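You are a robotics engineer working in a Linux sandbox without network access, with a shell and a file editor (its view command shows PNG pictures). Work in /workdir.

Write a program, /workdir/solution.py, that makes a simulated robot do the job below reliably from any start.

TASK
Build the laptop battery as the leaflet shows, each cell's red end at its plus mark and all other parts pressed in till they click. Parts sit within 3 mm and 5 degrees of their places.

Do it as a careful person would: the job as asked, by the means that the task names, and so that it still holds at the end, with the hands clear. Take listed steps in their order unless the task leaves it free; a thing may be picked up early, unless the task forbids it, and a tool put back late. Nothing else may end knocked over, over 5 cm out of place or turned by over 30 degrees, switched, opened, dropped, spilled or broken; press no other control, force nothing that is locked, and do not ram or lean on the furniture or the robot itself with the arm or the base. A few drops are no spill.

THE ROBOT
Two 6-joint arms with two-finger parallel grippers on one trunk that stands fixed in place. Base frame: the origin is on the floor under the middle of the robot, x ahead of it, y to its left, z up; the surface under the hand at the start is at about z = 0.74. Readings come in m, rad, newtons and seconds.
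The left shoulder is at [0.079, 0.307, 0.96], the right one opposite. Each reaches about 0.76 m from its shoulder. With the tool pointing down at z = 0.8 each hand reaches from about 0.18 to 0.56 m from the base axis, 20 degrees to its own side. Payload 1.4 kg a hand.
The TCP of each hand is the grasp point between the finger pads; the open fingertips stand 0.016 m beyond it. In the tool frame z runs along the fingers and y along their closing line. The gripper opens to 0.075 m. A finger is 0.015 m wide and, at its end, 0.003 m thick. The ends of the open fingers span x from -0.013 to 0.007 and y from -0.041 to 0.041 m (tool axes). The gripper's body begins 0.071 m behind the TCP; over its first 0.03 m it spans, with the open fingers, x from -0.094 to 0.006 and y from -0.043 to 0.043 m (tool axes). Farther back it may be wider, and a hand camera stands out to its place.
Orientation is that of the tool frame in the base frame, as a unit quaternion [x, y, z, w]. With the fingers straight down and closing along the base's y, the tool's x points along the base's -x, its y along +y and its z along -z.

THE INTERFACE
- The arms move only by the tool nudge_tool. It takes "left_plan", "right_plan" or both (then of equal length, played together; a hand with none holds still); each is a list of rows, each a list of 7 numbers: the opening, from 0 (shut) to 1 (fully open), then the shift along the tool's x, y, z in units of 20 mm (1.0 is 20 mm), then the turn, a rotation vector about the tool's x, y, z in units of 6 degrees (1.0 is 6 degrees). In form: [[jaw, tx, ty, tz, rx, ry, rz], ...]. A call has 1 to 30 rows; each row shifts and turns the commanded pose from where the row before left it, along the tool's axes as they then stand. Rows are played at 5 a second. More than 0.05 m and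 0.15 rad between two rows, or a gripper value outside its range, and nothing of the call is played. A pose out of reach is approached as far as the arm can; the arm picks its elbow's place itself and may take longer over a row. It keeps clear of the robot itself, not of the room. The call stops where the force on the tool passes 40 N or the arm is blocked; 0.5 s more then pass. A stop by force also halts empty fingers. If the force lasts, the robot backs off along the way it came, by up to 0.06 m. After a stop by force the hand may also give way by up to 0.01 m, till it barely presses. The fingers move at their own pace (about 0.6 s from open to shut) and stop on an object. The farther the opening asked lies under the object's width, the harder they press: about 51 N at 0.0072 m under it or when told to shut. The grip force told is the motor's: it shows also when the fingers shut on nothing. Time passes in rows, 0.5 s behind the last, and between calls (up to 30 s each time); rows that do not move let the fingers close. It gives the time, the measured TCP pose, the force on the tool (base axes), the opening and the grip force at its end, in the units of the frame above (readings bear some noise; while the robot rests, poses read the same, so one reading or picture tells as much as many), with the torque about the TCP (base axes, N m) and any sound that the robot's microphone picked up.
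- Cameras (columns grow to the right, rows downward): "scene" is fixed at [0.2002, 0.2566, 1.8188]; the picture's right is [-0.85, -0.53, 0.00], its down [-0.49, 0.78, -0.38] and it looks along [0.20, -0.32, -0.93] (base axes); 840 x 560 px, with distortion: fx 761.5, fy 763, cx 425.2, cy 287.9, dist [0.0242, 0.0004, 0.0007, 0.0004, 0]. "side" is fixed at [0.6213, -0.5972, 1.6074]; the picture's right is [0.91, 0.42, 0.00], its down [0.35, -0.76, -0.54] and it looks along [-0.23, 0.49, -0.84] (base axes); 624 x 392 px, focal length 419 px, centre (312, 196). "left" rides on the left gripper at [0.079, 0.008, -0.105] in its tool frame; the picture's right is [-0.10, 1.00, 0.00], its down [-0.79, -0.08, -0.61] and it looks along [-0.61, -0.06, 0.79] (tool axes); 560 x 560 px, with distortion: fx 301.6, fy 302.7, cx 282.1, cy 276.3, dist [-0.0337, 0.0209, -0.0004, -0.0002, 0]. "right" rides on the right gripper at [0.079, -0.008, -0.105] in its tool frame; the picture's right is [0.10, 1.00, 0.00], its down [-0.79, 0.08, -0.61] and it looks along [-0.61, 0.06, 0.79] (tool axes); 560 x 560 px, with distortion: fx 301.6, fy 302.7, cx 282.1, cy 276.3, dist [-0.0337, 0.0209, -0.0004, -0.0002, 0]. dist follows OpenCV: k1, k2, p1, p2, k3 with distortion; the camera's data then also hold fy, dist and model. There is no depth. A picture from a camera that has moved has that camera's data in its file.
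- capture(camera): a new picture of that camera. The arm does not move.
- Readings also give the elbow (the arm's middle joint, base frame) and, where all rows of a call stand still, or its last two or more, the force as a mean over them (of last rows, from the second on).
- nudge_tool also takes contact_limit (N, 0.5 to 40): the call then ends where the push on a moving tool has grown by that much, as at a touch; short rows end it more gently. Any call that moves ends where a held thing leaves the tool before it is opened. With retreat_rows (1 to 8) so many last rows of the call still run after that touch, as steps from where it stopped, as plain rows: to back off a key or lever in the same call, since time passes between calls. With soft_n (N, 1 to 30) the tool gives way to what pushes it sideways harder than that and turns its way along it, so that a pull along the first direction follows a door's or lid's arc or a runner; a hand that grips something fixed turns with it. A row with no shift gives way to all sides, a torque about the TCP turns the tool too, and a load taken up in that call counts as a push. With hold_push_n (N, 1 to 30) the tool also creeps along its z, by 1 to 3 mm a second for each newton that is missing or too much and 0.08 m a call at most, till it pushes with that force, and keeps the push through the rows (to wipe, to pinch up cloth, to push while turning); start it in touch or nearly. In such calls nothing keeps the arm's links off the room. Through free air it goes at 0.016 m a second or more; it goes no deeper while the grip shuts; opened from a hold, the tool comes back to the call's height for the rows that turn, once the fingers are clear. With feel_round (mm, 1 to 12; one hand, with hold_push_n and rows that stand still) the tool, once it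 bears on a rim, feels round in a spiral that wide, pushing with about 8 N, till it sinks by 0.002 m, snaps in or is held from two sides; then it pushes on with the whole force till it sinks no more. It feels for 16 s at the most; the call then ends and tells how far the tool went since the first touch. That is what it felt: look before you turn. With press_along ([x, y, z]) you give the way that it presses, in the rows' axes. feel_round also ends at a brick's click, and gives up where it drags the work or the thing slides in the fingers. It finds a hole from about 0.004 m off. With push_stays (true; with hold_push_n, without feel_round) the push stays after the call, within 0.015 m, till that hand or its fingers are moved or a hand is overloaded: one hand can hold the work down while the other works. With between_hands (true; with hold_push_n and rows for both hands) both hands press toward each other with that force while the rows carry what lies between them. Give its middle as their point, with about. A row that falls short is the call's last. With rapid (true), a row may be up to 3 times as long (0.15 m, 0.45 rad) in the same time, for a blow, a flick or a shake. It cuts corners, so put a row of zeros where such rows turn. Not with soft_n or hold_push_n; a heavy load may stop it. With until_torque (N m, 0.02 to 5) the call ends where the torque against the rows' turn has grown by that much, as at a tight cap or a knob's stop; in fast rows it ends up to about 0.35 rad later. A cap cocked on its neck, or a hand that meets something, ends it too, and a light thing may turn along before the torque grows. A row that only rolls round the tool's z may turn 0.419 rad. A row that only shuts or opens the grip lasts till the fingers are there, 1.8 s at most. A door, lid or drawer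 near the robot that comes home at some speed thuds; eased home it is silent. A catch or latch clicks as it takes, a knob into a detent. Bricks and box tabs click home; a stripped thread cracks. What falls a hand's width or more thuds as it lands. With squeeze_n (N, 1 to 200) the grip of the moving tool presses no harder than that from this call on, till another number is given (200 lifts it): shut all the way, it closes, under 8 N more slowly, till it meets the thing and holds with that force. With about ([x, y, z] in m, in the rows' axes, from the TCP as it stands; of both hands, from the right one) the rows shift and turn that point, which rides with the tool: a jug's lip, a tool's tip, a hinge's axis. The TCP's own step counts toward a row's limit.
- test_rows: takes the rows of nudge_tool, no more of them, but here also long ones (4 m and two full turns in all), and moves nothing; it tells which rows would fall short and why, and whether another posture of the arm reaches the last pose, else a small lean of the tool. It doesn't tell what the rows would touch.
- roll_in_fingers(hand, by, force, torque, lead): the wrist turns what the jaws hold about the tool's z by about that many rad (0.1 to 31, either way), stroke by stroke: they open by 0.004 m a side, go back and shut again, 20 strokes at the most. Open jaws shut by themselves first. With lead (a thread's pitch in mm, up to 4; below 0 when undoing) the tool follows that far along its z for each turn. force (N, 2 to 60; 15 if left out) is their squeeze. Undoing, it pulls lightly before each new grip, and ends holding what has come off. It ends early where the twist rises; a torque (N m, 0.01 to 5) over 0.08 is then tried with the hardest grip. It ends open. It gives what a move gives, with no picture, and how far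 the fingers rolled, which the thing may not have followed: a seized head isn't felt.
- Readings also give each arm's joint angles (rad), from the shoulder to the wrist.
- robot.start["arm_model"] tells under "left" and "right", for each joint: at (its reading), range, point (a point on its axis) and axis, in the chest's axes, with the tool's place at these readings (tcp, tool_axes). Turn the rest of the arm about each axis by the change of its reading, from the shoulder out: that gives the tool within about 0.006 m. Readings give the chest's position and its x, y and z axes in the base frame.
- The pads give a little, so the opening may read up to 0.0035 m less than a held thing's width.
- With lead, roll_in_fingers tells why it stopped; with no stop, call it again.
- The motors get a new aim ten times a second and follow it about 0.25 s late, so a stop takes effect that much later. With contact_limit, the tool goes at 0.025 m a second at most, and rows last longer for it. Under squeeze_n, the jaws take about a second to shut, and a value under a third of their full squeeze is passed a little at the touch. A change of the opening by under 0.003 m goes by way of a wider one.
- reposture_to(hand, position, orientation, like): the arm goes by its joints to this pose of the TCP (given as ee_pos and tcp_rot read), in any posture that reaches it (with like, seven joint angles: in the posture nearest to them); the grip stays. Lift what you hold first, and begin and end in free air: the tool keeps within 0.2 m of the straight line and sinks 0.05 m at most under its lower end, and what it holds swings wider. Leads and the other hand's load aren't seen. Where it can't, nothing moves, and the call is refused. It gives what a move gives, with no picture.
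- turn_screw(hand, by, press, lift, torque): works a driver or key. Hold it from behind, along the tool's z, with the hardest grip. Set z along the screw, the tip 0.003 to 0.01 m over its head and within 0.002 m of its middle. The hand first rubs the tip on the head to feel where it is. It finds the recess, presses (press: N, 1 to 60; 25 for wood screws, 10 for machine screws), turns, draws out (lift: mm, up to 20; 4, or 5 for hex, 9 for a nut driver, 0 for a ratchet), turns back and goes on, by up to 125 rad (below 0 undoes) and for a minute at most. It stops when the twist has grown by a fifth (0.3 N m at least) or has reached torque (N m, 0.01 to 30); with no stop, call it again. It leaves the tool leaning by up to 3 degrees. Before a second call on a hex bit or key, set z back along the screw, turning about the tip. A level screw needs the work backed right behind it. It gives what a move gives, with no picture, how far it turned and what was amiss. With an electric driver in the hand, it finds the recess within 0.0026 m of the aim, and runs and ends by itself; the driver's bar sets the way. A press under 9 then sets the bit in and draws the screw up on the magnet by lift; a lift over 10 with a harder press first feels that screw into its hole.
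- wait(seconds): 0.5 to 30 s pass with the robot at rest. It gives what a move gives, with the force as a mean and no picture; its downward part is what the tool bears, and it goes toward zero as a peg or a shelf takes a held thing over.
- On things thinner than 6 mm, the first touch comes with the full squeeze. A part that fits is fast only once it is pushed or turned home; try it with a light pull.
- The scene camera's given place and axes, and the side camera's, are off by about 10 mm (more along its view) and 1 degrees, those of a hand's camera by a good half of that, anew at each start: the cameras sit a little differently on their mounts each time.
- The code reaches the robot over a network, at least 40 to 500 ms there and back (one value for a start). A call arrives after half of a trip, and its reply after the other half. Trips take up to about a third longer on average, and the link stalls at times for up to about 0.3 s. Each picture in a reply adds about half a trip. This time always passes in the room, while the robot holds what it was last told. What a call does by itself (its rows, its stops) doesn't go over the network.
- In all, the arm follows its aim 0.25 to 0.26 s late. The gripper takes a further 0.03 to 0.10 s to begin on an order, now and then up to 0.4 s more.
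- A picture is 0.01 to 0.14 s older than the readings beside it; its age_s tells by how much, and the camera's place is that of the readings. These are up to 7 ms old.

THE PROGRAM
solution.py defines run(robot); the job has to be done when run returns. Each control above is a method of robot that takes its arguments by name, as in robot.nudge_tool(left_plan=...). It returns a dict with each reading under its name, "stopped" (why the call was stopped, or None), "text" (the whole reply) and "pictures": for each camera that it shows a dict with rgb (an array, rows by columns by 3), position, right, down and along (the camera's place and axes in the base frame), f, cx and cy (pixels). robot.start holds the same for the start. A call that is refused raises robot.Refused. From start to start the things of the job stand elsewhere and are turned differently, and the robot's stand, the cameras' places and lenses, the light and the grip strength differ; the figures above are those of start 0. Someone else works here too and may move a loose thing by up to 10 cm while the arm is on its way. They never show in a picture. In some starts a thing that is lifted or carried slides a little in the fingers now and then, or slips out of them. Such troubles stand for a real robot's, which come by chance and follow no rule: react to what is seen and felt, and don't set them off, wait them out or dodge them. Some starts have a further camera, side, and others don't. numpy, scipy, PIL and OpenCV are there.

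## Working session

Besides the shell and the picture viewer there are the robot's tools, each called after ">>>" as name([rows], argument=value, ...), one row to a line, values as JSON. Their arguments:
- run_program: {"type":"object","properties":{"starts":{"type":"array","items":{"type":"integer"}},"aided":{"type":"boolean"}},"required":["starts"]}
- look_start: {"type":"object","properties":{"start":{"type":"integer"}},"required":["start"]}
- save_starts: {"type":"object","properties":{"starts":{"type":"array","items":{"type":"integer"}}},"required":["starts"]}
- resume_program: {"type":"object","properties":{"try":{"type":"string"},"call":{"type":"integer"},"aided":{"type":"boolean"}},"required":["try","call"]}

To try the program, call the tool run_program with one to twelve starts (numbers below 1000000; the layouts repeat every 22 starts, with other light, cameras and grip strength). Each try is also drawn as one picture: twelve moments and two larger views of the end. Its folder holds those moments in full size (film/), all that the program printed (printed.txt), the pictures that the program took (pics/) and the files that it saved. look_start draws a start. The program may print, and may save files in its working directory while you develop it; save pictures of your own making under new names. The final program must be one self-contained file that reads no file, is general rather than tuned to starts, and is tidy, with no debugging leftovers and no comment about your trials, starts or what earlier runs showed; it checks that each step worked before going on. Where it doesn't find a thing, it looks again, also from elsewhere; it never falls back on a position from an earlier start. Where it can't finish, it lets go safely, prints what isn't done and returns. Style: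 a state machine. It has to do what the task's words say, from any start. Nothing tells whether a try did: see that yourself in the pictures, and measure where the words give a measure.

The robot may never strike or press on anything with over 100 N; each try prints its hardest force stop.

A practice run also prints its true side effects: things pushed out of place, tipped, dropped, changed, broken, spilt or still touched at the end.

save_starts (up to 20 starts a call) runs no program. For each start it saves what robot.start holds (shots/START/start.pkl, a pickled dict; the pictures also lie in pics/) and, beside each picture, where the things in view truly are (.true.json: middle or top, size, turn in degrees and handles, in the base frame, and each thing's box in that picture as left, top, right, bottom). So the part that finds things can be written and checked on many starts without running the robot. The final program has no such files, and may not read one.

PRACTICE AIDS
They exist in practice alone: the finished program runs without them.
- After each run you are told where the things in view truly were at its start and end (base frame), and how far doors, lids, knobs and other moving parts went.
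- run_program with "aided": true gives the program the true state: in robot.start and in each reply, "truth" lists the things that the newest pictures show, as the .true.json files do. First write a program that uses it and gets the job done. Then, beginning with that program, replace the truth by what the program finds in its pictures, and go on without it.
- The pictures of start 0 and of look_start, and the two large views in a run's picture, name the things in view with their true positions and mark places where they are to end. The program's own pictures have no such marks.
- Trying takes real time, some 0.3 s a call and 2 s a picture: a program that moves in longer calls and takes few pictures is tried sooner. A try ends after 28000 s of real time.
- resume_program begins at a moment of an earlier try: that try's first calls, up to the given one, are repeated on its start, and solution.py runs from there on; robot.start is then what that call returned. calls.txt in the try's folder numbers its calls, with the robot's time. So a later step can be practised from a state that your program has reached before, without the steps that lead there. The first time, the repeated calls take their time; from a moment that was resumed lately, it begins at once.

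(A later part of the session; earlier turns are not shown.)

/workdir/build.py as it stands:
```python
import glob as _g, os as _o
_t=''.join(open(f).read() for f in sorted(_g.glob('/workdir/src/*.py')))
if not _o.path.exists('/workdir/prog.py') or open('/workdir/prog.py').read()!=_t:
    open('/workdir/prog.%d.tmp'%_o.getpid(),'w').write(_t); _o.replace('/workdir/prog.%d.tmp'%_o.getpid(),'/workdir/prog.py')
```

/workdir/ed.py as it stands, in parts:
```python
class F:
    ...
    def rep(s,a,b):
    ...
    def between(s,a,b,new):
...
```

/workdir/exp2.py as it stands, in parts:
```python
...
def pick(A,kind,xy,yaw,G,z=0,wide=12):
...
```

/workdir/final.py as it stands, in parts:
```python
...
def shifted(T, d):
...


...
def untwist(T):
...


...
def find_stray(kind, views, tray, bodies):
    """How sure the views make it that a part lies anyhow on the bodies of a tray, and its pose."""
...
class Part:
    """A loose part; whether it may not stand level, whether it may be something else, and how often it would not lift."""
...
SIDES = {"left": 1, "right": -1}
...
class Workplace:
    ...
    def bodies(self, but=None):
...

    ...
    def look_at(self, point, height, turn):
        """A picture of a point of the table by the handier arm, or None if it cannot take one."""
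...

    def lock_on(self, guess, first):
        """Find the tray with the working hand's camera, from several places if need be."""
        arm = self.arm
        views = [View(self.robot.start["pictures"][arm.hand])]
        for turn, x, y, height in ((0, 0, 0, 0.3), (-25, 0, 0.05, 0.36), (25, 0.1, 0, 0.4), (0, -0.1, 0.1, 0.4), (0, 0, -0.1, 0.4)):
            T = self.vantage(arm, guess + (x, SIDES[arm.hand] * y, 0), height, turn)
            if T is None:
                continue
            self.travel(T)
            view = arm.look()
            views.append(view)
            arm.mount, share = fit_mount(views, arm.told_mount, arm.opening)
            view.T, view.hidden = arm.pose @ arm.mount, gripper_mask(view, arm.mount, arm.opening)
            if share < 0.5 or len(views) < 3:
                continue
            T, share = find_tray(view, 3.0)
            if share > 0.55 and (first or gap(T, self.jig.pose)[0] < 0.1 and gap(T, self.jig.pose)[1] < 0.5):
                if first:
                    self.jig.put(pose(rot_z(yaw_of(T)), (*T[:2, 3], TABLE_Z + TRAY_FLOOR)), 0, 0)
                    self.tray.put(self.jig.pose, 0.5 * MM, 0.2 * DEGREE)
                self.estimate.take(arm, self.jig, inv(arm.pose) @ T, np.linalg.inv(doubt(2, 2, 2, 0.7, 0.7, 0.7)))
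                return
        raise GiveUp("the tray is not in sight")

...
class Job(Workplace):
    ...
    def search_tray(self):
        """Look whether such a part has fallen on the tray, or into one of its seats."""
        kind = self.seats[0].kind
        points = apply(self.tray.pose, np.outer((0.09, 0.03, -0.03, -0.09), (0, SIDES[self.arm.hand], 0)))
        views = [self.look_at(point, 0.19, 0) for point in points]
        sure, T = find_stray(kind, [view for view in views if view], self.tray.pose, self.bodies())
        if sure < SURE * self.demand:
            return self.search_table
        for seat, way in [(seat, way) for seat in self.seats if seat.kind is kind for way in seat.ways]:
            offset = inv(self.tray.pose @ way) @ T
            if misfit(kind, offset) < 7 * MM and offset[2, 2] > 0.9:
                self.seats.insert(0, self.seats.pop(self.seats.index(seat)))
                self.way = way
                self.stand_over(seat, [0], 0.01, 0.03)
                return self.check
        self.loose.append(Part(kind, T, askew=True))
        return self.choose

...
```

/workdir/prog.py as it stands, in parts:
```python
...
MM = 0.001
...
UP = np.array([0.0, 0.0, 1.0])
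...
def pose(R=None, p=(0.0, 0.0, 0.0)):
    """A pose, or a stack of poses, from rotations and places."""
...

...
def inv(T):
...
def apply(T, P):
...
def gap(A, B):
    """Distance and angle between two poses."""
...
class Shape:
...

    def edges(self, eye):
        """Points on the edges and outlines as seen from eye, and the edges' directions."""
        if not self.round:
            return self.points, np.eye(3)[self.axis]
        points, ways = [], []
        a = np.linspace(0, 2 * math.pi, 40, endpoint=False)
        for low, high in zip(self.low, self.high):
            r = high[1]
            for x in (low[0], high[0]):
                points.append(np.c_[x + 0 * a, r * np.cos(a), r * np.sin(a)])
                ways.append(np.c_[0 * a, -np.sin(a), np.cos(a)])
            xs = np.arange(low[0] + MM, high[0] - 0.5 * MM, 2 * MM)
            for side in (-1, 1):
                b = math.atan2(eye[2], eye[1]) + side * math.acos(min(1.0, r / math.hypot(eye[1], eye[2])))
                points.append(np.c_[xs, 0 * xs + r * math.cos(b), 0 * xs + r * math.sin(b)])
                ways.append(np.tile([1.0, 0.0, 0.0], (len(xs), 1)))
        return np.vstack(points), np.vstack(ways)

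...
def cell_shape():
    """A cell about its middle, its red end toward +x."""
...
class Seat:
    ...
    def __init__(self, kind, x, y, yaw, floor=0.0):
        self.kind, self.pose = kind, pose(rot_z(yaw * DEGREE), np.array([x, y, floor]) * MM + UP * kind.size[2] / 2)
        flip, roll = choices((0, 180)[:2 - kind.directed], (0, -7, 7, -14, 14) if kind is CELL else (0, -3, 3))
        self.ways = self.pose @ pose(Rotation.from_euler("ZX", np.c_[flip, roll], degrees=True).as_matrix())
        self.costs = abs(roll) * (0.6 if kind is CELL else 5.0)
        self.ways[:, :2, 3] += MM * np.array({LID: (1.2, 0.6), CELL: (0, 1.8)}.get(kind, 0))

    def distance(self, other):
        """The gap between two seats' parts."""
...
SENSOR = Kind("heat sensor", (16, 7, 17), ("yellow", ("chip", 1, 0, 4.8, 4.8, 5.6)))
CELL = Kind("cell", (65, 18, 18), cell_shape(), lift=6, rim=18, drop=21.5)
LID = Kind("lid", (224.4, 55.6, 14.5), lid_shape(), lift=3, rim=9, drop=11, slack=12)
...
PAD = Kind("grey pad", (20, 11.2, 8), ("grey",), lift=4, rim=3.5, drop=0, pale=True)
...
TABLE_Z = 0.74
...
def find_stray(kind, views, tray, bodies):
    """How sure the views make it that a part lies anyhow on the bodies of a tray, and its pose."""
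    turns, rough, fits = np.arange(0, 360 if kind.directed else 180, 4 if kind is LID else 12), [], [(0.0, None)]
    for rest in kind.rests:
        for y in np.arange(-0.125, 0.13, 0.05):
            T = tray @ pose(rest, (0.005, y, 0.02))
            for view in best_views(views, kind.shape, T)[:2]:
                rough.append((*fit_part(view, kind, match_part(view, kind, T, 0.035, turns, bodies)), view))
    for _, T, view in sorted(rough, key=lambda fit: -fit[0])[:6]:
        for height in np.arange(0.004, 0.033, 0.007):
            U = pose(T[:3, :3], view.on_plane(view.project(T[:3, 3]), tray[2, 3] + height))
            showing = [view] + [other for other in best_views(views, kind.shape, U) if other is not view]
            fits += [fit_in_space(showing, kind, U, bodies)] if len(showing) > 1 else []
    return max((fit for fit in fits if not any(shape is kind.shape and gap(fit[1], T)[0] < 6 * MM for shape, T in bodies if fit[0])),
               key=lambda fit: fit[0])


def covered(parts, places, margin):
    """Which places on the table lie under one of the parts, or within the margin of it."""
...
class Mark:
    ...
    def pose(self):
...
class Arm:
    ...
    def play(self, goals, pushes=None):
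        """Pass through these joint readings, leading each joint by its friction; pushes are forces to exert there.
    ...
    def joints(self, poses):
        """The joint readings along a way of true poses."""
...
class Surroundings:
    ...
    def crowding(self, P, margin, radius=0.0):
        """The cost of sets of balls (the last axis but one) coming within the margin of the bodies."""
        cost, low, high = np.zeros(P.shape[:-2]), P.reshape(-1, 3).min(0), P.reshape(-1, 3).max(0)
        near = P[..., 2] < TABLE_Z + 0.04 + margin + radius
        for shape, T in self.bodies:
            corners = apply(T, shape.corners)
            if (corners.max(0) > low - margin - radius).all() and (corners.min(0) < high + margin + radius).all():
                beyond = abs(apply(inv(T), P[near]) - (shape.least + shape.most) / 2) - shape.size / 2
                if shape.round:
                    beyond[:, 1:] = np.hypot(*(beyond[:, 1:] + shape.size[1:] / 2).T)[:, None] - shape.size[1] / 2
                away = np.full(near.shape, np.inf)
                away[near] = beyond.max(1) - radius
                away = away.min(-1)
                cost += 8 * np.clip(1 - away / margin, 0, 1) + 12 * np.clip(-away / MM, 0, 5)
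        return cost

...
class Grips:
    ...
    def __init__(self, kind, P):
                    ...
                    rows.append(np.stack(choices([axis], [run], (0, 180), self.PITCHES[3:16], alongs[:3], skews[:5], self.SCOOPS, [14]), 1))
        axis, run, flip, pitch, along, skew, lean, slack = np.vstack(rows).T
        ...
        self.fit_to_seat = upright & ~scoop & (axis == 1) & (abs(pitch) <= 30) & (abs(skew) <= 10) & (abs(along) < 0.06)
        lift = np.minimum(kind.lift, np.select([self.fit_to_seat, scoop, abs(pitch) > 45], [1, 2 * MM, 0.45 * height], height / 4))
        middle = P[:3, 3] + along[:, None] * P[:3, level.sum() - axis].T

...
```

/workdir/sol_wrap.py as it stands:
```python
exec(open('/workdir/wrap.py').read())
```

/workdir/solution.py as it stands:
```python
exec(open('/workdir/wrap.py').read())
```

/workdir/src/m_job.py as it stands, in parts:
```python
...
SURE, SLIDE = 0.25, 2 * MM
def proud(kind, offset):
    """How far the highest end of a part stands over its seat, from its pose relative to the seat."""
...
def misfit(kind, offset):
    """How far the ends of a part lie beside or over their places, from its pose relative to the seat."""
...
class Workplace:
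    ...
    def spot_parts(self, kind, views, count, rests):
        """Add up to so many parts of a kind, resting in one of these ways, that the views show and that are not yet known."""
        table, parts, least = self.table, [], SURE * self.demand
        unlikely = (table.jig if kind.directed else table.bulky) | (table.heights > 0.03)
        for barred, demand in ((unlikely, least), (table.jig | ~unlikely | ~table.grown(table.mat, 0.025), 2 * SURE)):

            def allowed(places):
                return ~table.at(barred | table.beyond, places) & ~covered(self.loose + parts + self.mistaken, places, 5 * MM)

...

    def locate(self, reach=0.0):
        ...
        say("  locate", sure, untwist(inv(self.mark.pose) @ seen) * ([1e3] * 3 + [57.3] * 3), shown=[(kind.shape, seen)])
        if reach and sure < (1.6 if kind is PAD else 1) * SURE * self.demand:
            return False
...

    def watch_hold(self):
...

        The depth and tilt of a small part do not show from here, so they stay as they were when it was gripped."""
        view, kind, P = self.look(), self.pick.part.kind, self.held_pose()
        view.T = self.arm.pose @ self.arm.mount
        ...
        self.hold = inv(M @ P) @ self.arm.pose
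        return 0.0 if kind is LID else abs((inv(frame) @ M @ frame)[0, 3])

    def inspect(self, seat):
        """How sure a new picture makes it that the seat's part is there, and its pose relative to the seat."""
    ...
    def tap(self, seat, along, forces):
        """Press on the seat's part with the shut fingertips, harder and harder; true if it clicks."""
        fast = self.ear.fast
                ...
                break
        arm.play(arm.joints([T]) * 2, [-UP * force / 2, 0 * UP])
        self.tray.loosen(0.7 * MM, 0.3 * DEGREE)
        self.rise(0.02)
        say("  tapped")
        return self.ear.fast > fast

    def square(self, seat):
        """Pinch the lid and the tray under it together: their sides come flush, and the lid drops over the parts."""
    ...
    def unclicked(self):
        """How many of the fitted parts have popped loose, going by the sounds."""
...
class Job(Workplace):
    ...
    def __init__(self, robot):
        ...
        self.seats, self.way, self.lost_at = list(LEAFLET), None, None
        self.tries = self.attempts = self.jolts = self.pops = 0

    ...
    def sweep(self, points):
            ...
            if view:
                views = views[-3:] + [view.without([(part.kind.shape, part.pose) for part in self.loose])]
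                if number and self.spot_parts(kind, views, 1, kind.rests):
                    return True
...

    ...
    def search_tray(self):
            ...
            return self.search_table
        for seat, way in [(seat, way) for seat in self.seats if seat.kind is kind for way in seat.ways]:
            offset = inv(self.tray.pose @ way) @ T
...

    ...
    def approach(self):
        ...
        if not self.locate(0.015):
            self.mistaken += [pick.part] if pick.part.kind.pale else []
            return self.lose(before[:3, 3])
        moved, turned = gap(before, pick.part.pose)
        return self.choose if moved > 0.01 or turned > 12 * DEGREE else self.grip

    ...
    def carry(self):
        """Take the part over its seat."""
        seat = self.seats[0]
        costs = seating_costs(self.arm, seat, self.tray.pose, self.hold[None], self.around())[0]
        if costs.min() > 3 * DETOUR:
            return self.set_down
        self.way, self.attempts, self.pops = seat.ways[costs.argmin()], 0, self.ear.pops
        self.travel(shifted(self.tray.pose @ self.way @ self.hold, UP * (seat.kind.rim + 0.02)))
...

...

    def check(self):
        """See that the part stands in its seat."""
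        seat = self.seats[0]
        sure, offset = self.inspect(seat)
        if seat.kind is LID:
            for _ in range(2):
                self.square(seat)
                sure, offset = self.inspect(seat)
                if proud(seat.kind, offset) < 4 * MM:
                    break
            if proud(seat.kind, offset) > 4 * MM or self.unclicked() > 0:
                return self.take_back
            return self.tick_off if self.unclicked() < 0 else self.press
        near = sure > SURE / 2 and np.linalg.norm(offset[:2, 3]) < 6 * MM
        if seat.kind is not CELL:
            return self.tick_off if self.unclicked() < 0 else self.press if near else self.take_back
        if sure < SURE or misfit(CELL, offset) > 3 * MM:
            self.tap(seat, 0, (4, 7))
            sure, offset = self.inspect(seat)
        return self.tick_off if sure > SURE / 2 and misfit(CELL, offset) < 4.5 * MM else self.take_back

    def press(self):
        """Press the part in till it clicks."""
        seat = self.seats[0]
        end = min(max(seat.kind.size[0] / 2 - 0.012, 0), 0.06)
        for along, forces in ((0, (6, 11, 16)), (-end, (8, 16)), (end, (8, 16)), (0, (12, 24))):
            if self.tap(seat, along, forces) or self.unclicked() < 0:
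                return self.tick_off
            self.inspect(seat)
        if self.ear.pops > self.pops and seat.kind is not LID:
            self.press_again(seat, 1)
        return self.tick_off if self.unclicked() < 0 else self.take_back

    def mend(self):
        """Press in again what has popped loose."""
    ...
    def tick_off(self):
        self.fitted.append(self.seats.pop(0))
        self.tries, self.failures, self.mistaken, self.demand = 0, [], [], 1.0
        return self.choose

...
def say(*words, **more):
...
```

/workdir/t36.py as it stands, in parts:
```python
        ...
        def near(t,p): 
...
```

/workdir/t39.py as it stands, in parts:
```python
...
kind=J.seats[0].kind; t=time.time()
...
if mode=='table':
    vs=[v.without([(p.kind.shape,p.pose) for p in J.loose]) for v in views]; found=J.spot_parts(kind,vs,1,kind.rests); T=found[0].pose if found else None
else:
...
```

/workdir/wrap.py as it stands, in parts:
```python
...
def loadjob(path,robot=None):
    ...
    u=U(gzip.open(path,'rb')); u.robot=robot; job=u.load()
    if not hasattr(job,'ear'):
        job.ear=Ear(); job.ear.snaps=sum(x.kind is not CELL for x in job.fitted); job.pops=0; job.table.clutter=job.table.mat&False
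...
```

```bash
cd /workdir; export OMP_NUM_THREADS=1; rm -rf src_c11; cp -r src src_c11; cat ed.py; cat > e6.py <<'E'
from ed import F
f=F('c_track')
f.rep('''    def edges(self, eye):''','''    def distance(self, P):
        """About how far points lie outside the box or the rod that holds the shape; below zero within it."""
        beyond = abs(P - (self.least + self.most) / 2) - self.size / 2
        if self.round:
            beyond[:, 1:] = np.hypot(*(beyond[:, 1:] + self.size[1:] / 2).T)[:, None] - self.size[1] / 2
        return beyond.max(1)

    def edges(self, eye):''')
f=F('k_plan')
f.rep('''                beyond = abs(apply(inv(T), P[near]) - (shape.least + shape.most) / 2) - shape.size / 2
                if shape.round:
                    beyond[:, 1:] = np.hypot(*(beyond[:, 1:] + shape.size[1:] / 2).T)[:, None] - shape.size[1] / 2
                away = np.full(near.shape, np.inf)
                away[near] = beyond.max(1) - radius
''','''                away = np.full(near.shape, np.inf)
                away[near] = shape.distance(apply(inv(T), P[near])) - radius
''')
f.rep('''        lift = np.minimum(kind.lift, np.select(''','''        lift = np.maximum(kind.lift, height / 3 * ((abs(pitch) > 45) | (P[2, 3] - height / 2 > TABLE_Z + 7 * MM)))
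        lift = np.minimum(lift, np.select(''')
f=F('f_see')
f.rep('''    return max((fit for fit in fits if not any(shape is kind.shape and gap(fit[1], T)[0] < 6 * MM for shape, T in bodies if fit[0])),
               key=lambda fit: fit[0])''','''    spine, margin = np.outer(np.linspace(-0.35, 0.35, 7), kind.size * [1, 0, 0]), max(kind.size.min() / 2 - 3 * MM, 2 * MM)
    for shape, U in bodies:
        fits = [(sure, T) for sure, T in fits if shape is not kind.shape or shape.distance(apply(inv(U) @ T, spine)).min() > margin]
    return max(fits, key=lambda fit: fit[0], default=(0.0, None))''')
f.rep("[], [(0.0, None)]","[], []")
f=F('e_parts')
f.rep("cell_shape(), lift=6,","cell_shape(), lift=3,")
f.rep("LID: (1.2, 0.6)","LID: (1.2, 0.1)")
f=F('m_job')
f.rep('''        table, parts, least = self.table, [], SURE * self.demand
''','''        table, parts, least = self.table, [], SURE * self.demand
        known = [part for part in self.loose if part.kind is kind or kind is not CELL] + self.mistaken
''')
f.rep("~covered(self.loose + parts + self.mistaken, places, 5 * MM)","~covered(known + parts, places, 5 * MM)")
f.rep("for part in self.loose])]\n                if number","for part in self.loose if part.kind is kind])]\n                if number")
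f.rep("(1.6 if kind is PAD else 1) * SURE","(1.6 if kind is PAD else 1 if part.doubtful or kind.pale else 0.6) * SURE")
f.rep('''            self.mistaken += [pick.part] if pick.part.kind.pale else []
''','''            self.mistaken += [pick.part] if pick.part.kind.pale else []
            self.demand *= 0.85 if pick.part.askew else 1
''')
f.rep('''        return 0.0 if kind is LID else abs((inv(frame) @ M @ frame)[0, 3])''','''        shift = (inv(frame) @ M @ frame)[0, 3]
        return 0.0 if kind is LID else max(shift, -1.7 * shift) if kind is CELL else abs(shift)''')
f.rep('''so they stay as they were when it was gripped."""''','''so they stay as they were when it was gripped.
        A cell that sinks out of the fingers seems to slide one way, so that way counts for more."""''')
f.rep('''harder and harder; true if it clicks."""''','''harder and harder till it clicks; gives how high it stands."""''')
f.rep('''                break
        arm.play(arm.joints([T]) * 2, [-UP * force / 2, 0 * UP])''','''                break
        height = (apply(arm.pose, tip) - apply(T, tip))[2]
        arm.play(arm.joints([T]) * 2, [-UP * force / 2, 0 * UP])''')
f.rep('''        say("  tapped")
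        return self.ear.fast > fast''','''        say("  tapped")
        return height''')
f.rep('''        seat = self.seats[0]
        end = min''','''        seat, fast = self.seats[0], self.ear.fast
        end = min''')
f.rep('''            if self.tap(seat, along, forces) or self.unclicked() < 0:
''','''            self.tap(seat, along, forces)
            if self.ear.fast > fast or self.unclicked() < 0:
''')
f.between('''    def check(self):''','''    def press(self):''','''    def check(self):
        """See that the part stands in its seat."""
        seat = self.seats[0]
        if seat.kind in (CELL, LID):
            return self.check_cell if seat.kind is CELL else self.check_lid
        sure, offset = self.inspect(seat)
        if self.unclicked() < 0:
            return self.tick_off
        return self.press if sure > SURE / 2 and np.linalg.norm(offset[:2, 3]) < 6 * MM else self.take_back

    def check_cell(self):
        """A cell does not click: in doubt, feel whether it lies as low as it should."""
        seat = self.seats[0]
        sure, offset = self.inspect(seat)
        if sure > 1.4 * SURE and misfit(CELL, offset) < 3 * MM:
            return self.tick_off
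        low = self.tap(seat, 0, (4, 7)) < 3.5 * MM
        sure, offset = self.inspect(seat)
        return self.tick_off if low and sure > SURE / 2 and misfit(CELL, offset) < 4.5 * MM else self.search_tray

    def check_lid(self):
        """Square the lid on the tray; if an end stays up, it is to be put on a little farther that way."""
        seat = self.seats[0]
        self.inspect(seat)
        for _ in range(2):
            self.square(seat)
            offset = self.inspect(seat)[1]
            if proud(LID, offset) < 4 * MM:
                return self.tick_off if self.unclicked() < 0 else self.take_back if self.unclicked() > 0 else self.press
        if abs(offset[2, 0]) * LID.size[0] > 3 * MM:
            self.bias = np.clip(self.bias + 0.6 * MM * np.sign(offset[2, 0]), -1.2 * MM, 1.2 * MM)
        return self.take_back

''')
f.rep('''        self.way, self.attempts, self.pops = seat.ways[costs.argmin()], 0, self.ear.pops''','''        self.way, self.attempts, self.pops = seat.ways[costs.argmin()] @ pose(None, (self.bias, 0, 0)), 0, self.ear.pops''')
f.rep("self.tries = self.attempts = self.jolts = self.pops = 0","self.tries = self.attempts = self.jolts = self.pops = self.bias = 0")
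f.rep("self.tries, self.failures, self.mistaken, self.demand = 0, [], [], 1.0","self.tries, self.bias, self.failures, self.mistaken, self.demand = 0, 0, [], [], 1.0")
f.rep('''        for seat, way in [(seat, way) for seat in self.seats if seat.kind is kind for way in seat.ways]:''','''        self.tries += 1
        for seat, way in [(seat, way) for seat in self.seats if seat.kind is kind and self.tries < 12 for way in seat.ways]:''')
E
python e6.py && python build.py; grep -n "def between" -A8 ed.py; grep -n "def check" src/m_job.py
```

```text
class F:
    def __init__(s,name): s.p='/workdir/src/%s.py'%name; s.s=open(s.p).read()
    def rep(s,a,b):
        assert s.s.count(a)==1,(a,s.s.count(a)); s.s=s.s.replace(a,b); open(s.p,'w').write(s.s); return s
    def between(s,a,b,new):
        assert s.s.count(a)==1,(a,s.s.count(a)); i=s.s.index(a); j=s.s.index(b,i) if b else len(s.s); s.s=s.s[:i]+new+s.s[j:]; open(s.p,'w').write(s.s); return s
5:    def between(s,a,b,new):
6-        assert s.s.count(a)==1,(a,s.s.count(a)); i=s.s.index(a); j=s.s.index(b,i) if b else len(s.s); s.s=s.s[:i]+new+s.s[j:]; open(s.p,'w').write(s.s); return s
599:    def check(self):
609:    def check_cell(self):
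619:    def check_lid(self):
```

```bash
cd /workdir; export OMP_NUM_THREADS=1; cat > e7.py <<'E'
from ed import F
f=F('m_job')
f.rep('''    def lock_on(self, guess, first):''','''    def stray(self, kind):
        """The pose of a part of that kind that lies on the tray besides the fitted ones, or None."""
        points = apply(self.tray.pose, np.outer((0.09, 0.03, -0.03, -0.09), (0, SIDES[self.arm.hand], 0)))
        views = [self.look_at(point, 0.19, 0) for point in points]
        sure, T = find_stray(kind, [view for view in views if view], self.tray.pose, self.bodies())
        say("  stray", sure, *([] if T is None else [untwist(inv(self.tray.pose) @ T) * ([1e3] * 3 + [57.3] * 3)]), shown=[] if T is None else [(kind.shape, T)])
        return T if sure > SURE * self.demand else None

    def lock_on(self, guess, first):''')
f.between('''        kind = self.seats[0].kind
        points = apply(self.tray.pose''','''        self.tries += 1''','''        kind = self.seats[0].kind
        T = self.stray(kind)
        if T is None:
            return self.search_table
''')
f.rep('''        low = self.tap(seat, 0, (4, 7)) < 3.5 * MM
        sure, offset = self.inspect(seat)
        return self.tick_off if low and sure > SURE / 2 and misfit(CELL, offset) < 4.5 * MM else self.search_tray''','''        if self.tap(seat, 0, (4, 7)) > 3.5 * MM:
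            return self.take_back
        sure, offset = self.inspect(seat)
        return self.tick_off if sure > SURE / 2 and misfit(CELL, offset) < 4.5 * MM else self.search_tray''')
f.rep('''        seat = self.seats[0]
        self.loose.append(Part(seat.kind, shifted(self.tray.pose @ self.way, UP * 3 * MM), askew=True))''','''        kind = self.seats[0].kind
        T = self.stray(kind) if kind is CELL else None
        self.loose.append(Part(kind, shifted(self.tray.pose @ self.way, UP * 3 * MM) if T is None else T, askew=True))''')
E
python e7.py && python build.py && python strip.py && sed -i "s/if not hasattr(job,'ear'):/job.bias=getattr(job,'bias',0)\n    if not hasattr(job,'ear'):/" wrap.py && python t39.py 042_start6 499 table 521 523 525 528; cat strip.py; wc final.py; cp final.py solution.py
```

```text
2296 lines; longest 151
  found cell
  found cell
3.1168019771575928
"strip.py: prog.py without its say() lines -> final.py"
exec(open('/workdir/build.py').read())
import ast
src=open('/workdir/prog.py').read(); L=src.split('\n'); gone=set()
for n in ast.walk(ast.parse(src)):
    if isinstance(n,ast.Expr) and isinstance(n.value,ast.Call) and getattr(n.value.func,'id','')=='say': gone|=set(range(n.lineno-1,n.end_lineno))
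    if isinstance(n,ast.FunctionDef) and n.name=='say': gone|=set(range(n.lineno-1,n.end_lineno+2))
out='\n'.join(l for i,l in enumerate(L) if i not in gone)
out=out.replace('except (Jolt, self.robot.Refused, ValueError) as trouble:\n                state','except (Jolt, self.robot.Refused, ValueError):\n                state')
ast.parse(out); assert 'say(' not in out
open('/workdir/final.py','w').write(out); print(len(out.split('\n')),'lines; longest',max(map(len,out.split('\n'))))
  2295  15165 117807 final.py
```

```bash
cd /workdir; export OMP_NUM_THREADS=1; sed -i 's/for p in J.loose\]) for v in views/for p in J.loose if p.kind is kind]) for v in views/' t39.py; python t39.py 042_start6 499 table 521 523 525 528;  python t39.py 042_start6 499 table 518 521
```

```text
  found cell [ 0.6387  0.5531 -0.0025  1.    ] [0.0424 0.5879 0.005  1.    ] [ 0.0218  0.5682 -0.0206  1.    ]
2.691171646118164
  found cell [ 0.5359  0.5525 -0.0031  1.    ] [0.0484 0.5879 0.005  1.    ] [0.0116 0.5657 0.0189 1.    ]
1.7432878017425537
```

>>> run_program(starts=[30,31], aided=true)

```text
start 30: the program ran to its end; ended at 1655 s after 1111 calls; force stops 0; side effects: none; picture: runs/043_start30/film.png
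truly, at the start (base frame, m): green cell middle [0.267, 0.207, 0.752], turned -6.0 degrees; green cell middle [0.342, 0.225, 0.753], turned -90.0 degrees; green cell middle [0.384, 0.225, 0.753], turned -90.0 degrees; green cell middle [0.426, 0.225, 0.753], turned -90.0 degrees; green cell middle [0.468, 0.225, 0.753], turned -90.0 degrees; green cell middle [0.633, 0.284, 0.749], turned -11.0 degrees; orange contact plate middle [0.561, 0.201, 0.749], turned 42.0 degrees; orange contact plate middle [0.423, -0.216, 0.749], turned -160.0 degrees; orange contact plate middle [0.59, -0.071, 0.749], turned 15.0 degrees; orange contact plate middle [0.341, -0.058, 0.749], turned 11.0 degrees; green protection board middle [0.279, -0.12, 0.748], turned 22.0 degrees; white connector block middle [0.338, -0.257, 0.749], turned 120.0 degrees; blue charge gauge middle [0.603, -0.308, 0.748], turned -2.0 degrees; yellow heat sensor middle [0.595, 0.131, 0.748], turned 116.0 degrees; black battery lid middle [0.53, 0.035, 0.749], turned -90.0 degrees; red locking tab middle [0.466, 0.022, 0.748], turned -160.0 degrees
truly, at the end (base frame, m): green cell middle [0.416, 0.071, 0.758], turned -90.0 degrees; green cell middle [0.394, -0.072, 0.758], turned -90.0 degrees; green cell middle [0.416, -0.072, 0.758], turned -90.0 degrees; green cell middle [0.395, 0.001, 0.758], turned -90.0 degrees; green cell middle [0.417, 0.0, 0.758], turned -90.0 degrees; green cell middle [0.395, 0.072, 0.758], turned -90.0 degrees; orange contact plate middle [0.405, 0.036, 0.758], turned 89.0 degrees; orange contact plate middle [0.405, 0.107, 0.758], turned 90.0 degrees; orange contact plate middle [0.405, -0.107, 0.758], turned -90.0 degrees; green protection board middle [0.432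, 0.064, 0.757], turned -90.0 degrees; white connector block middle [0.432, -0.006, 0.758], turned 90.0 degrees; blue charge gauge middle [0.432, -0.052, 0.758], turned 90.0 degrees; black battery lid middle [0.41, 0.0, 0.765], turned -90.0 degrees; red locking tab middle [0.41, 0.125, 0.757], turned -90.0 degrees; grey rubber foot middle [0.404, -0.092, 0.776], turned 90.0 degrees; red locking tab middle [0.411, -0.126, 0.757], turned -90.0 degrees
The battery is built.

start 31: the program ran to its end; ended at 1142 s after 797 calls; force stops 0; side effects: none; picture: runs/043_start31/film.png
truly, at the start (base frame, m): green cell middle [0.322, 0.25, 0.749], turned -31.0 degrees; green cell middle [0.257, 0.08, 0.749], turned -79.0 degrees; green cell middle [0.363, 0.244, 0.749], turned 90.0 degrees; green cell middle [0.403, 0.185, 0.753], turned 102.0 degrees; green cell middle [0.468, 0.175, 0.753], turned -90.0 degrees; green cell middle [0.584, 0.21, 0.749], turned -30.0 degrees; orange contact plate middle [0.611, -0.21, 0.749], turned -156.0 degrees; orange contact plate middle [0.37, -0.314, 0.749], turned -16.0 degrees; orange contact plate middle [0.262, -0.243, 0.749], turned 138.0 degrees; orange contact plate middle [0.478, -0.011, 0.749], turned -20.0 degrees; green protection board middle [0.407, -0.283, 0.748], turned -97.0 degrees; white connector block middle [0.337, -0.017, 0.749], turned -167.0 degrees; blue charge gauge middle [0.302, -0.126, 0.748], turned 5.0 degrees; yellow heat sensor middle [0.326, -0.065, 0.748], turned 37.0 degrees; black battery lid middle [0.537, -0.006, 0.749], turned -91.0 degrees; red locking tab middle [0.648, -0.337, 0.748], turned 18.0 degrees
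truly, at the end (base frame, m): green cell middle [0.416, 0.021, 0.758], turned -90.0 degrees; green cell middle [0.417, -0.121, 0.758], turned -90.0 degrees; green cell middle [0.394, 0.021, 0.758], turned -90.0 degrees; green cell middle [0.417, -0.051, 0.758], turned -90.0 degrees; green cell middle [0.394, -0.122, 0.758], turned -90.0 degrees; green cell middle [0.394, -0.05, 0.758], turned -90.0 degrees; orange contact plate middle [0.406, 0.057, 0.758], turned -91.0 degrees; orange contact plate middle [0.405, -0.157, 0.758], turned -90.0 degrees; orange contact plate middle [0.405, -0.086, 0.758], turned 89.0 degrees; orange contact plate middle [0.405, -0.014, 0.758], turned -92.0 degrees; green protection board middle [0.432, 0.014, 0.757], turned 90.0 degrees; white connector block middle [0.432, -0.056, 0.758], turned -91.0 degrees; blue charge gauge middle [0.432, -0.102, 0.758], turned 90.0 degrees; black battery lid middle [0.41, -0.05, 0.765], turned -90.0 degrees; red locking tab middle [0.411, 0.076, 0.757], turned 89.0 degrees; grey rubber foot middle [0.404, 0.042, 0.776], turned -90.0 degrees
The battery is built.
```

```bash
cd /workdir; cp final.py final_043.py; cp sol_wrap.py solution.py; echo "dict(truth=1,views=1,time=5000)" > opts.txt; df -h . | tail -1; du -sh runs
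```

```text
/dev/vda        252G   14G   68G  18% /
13G	runs
```

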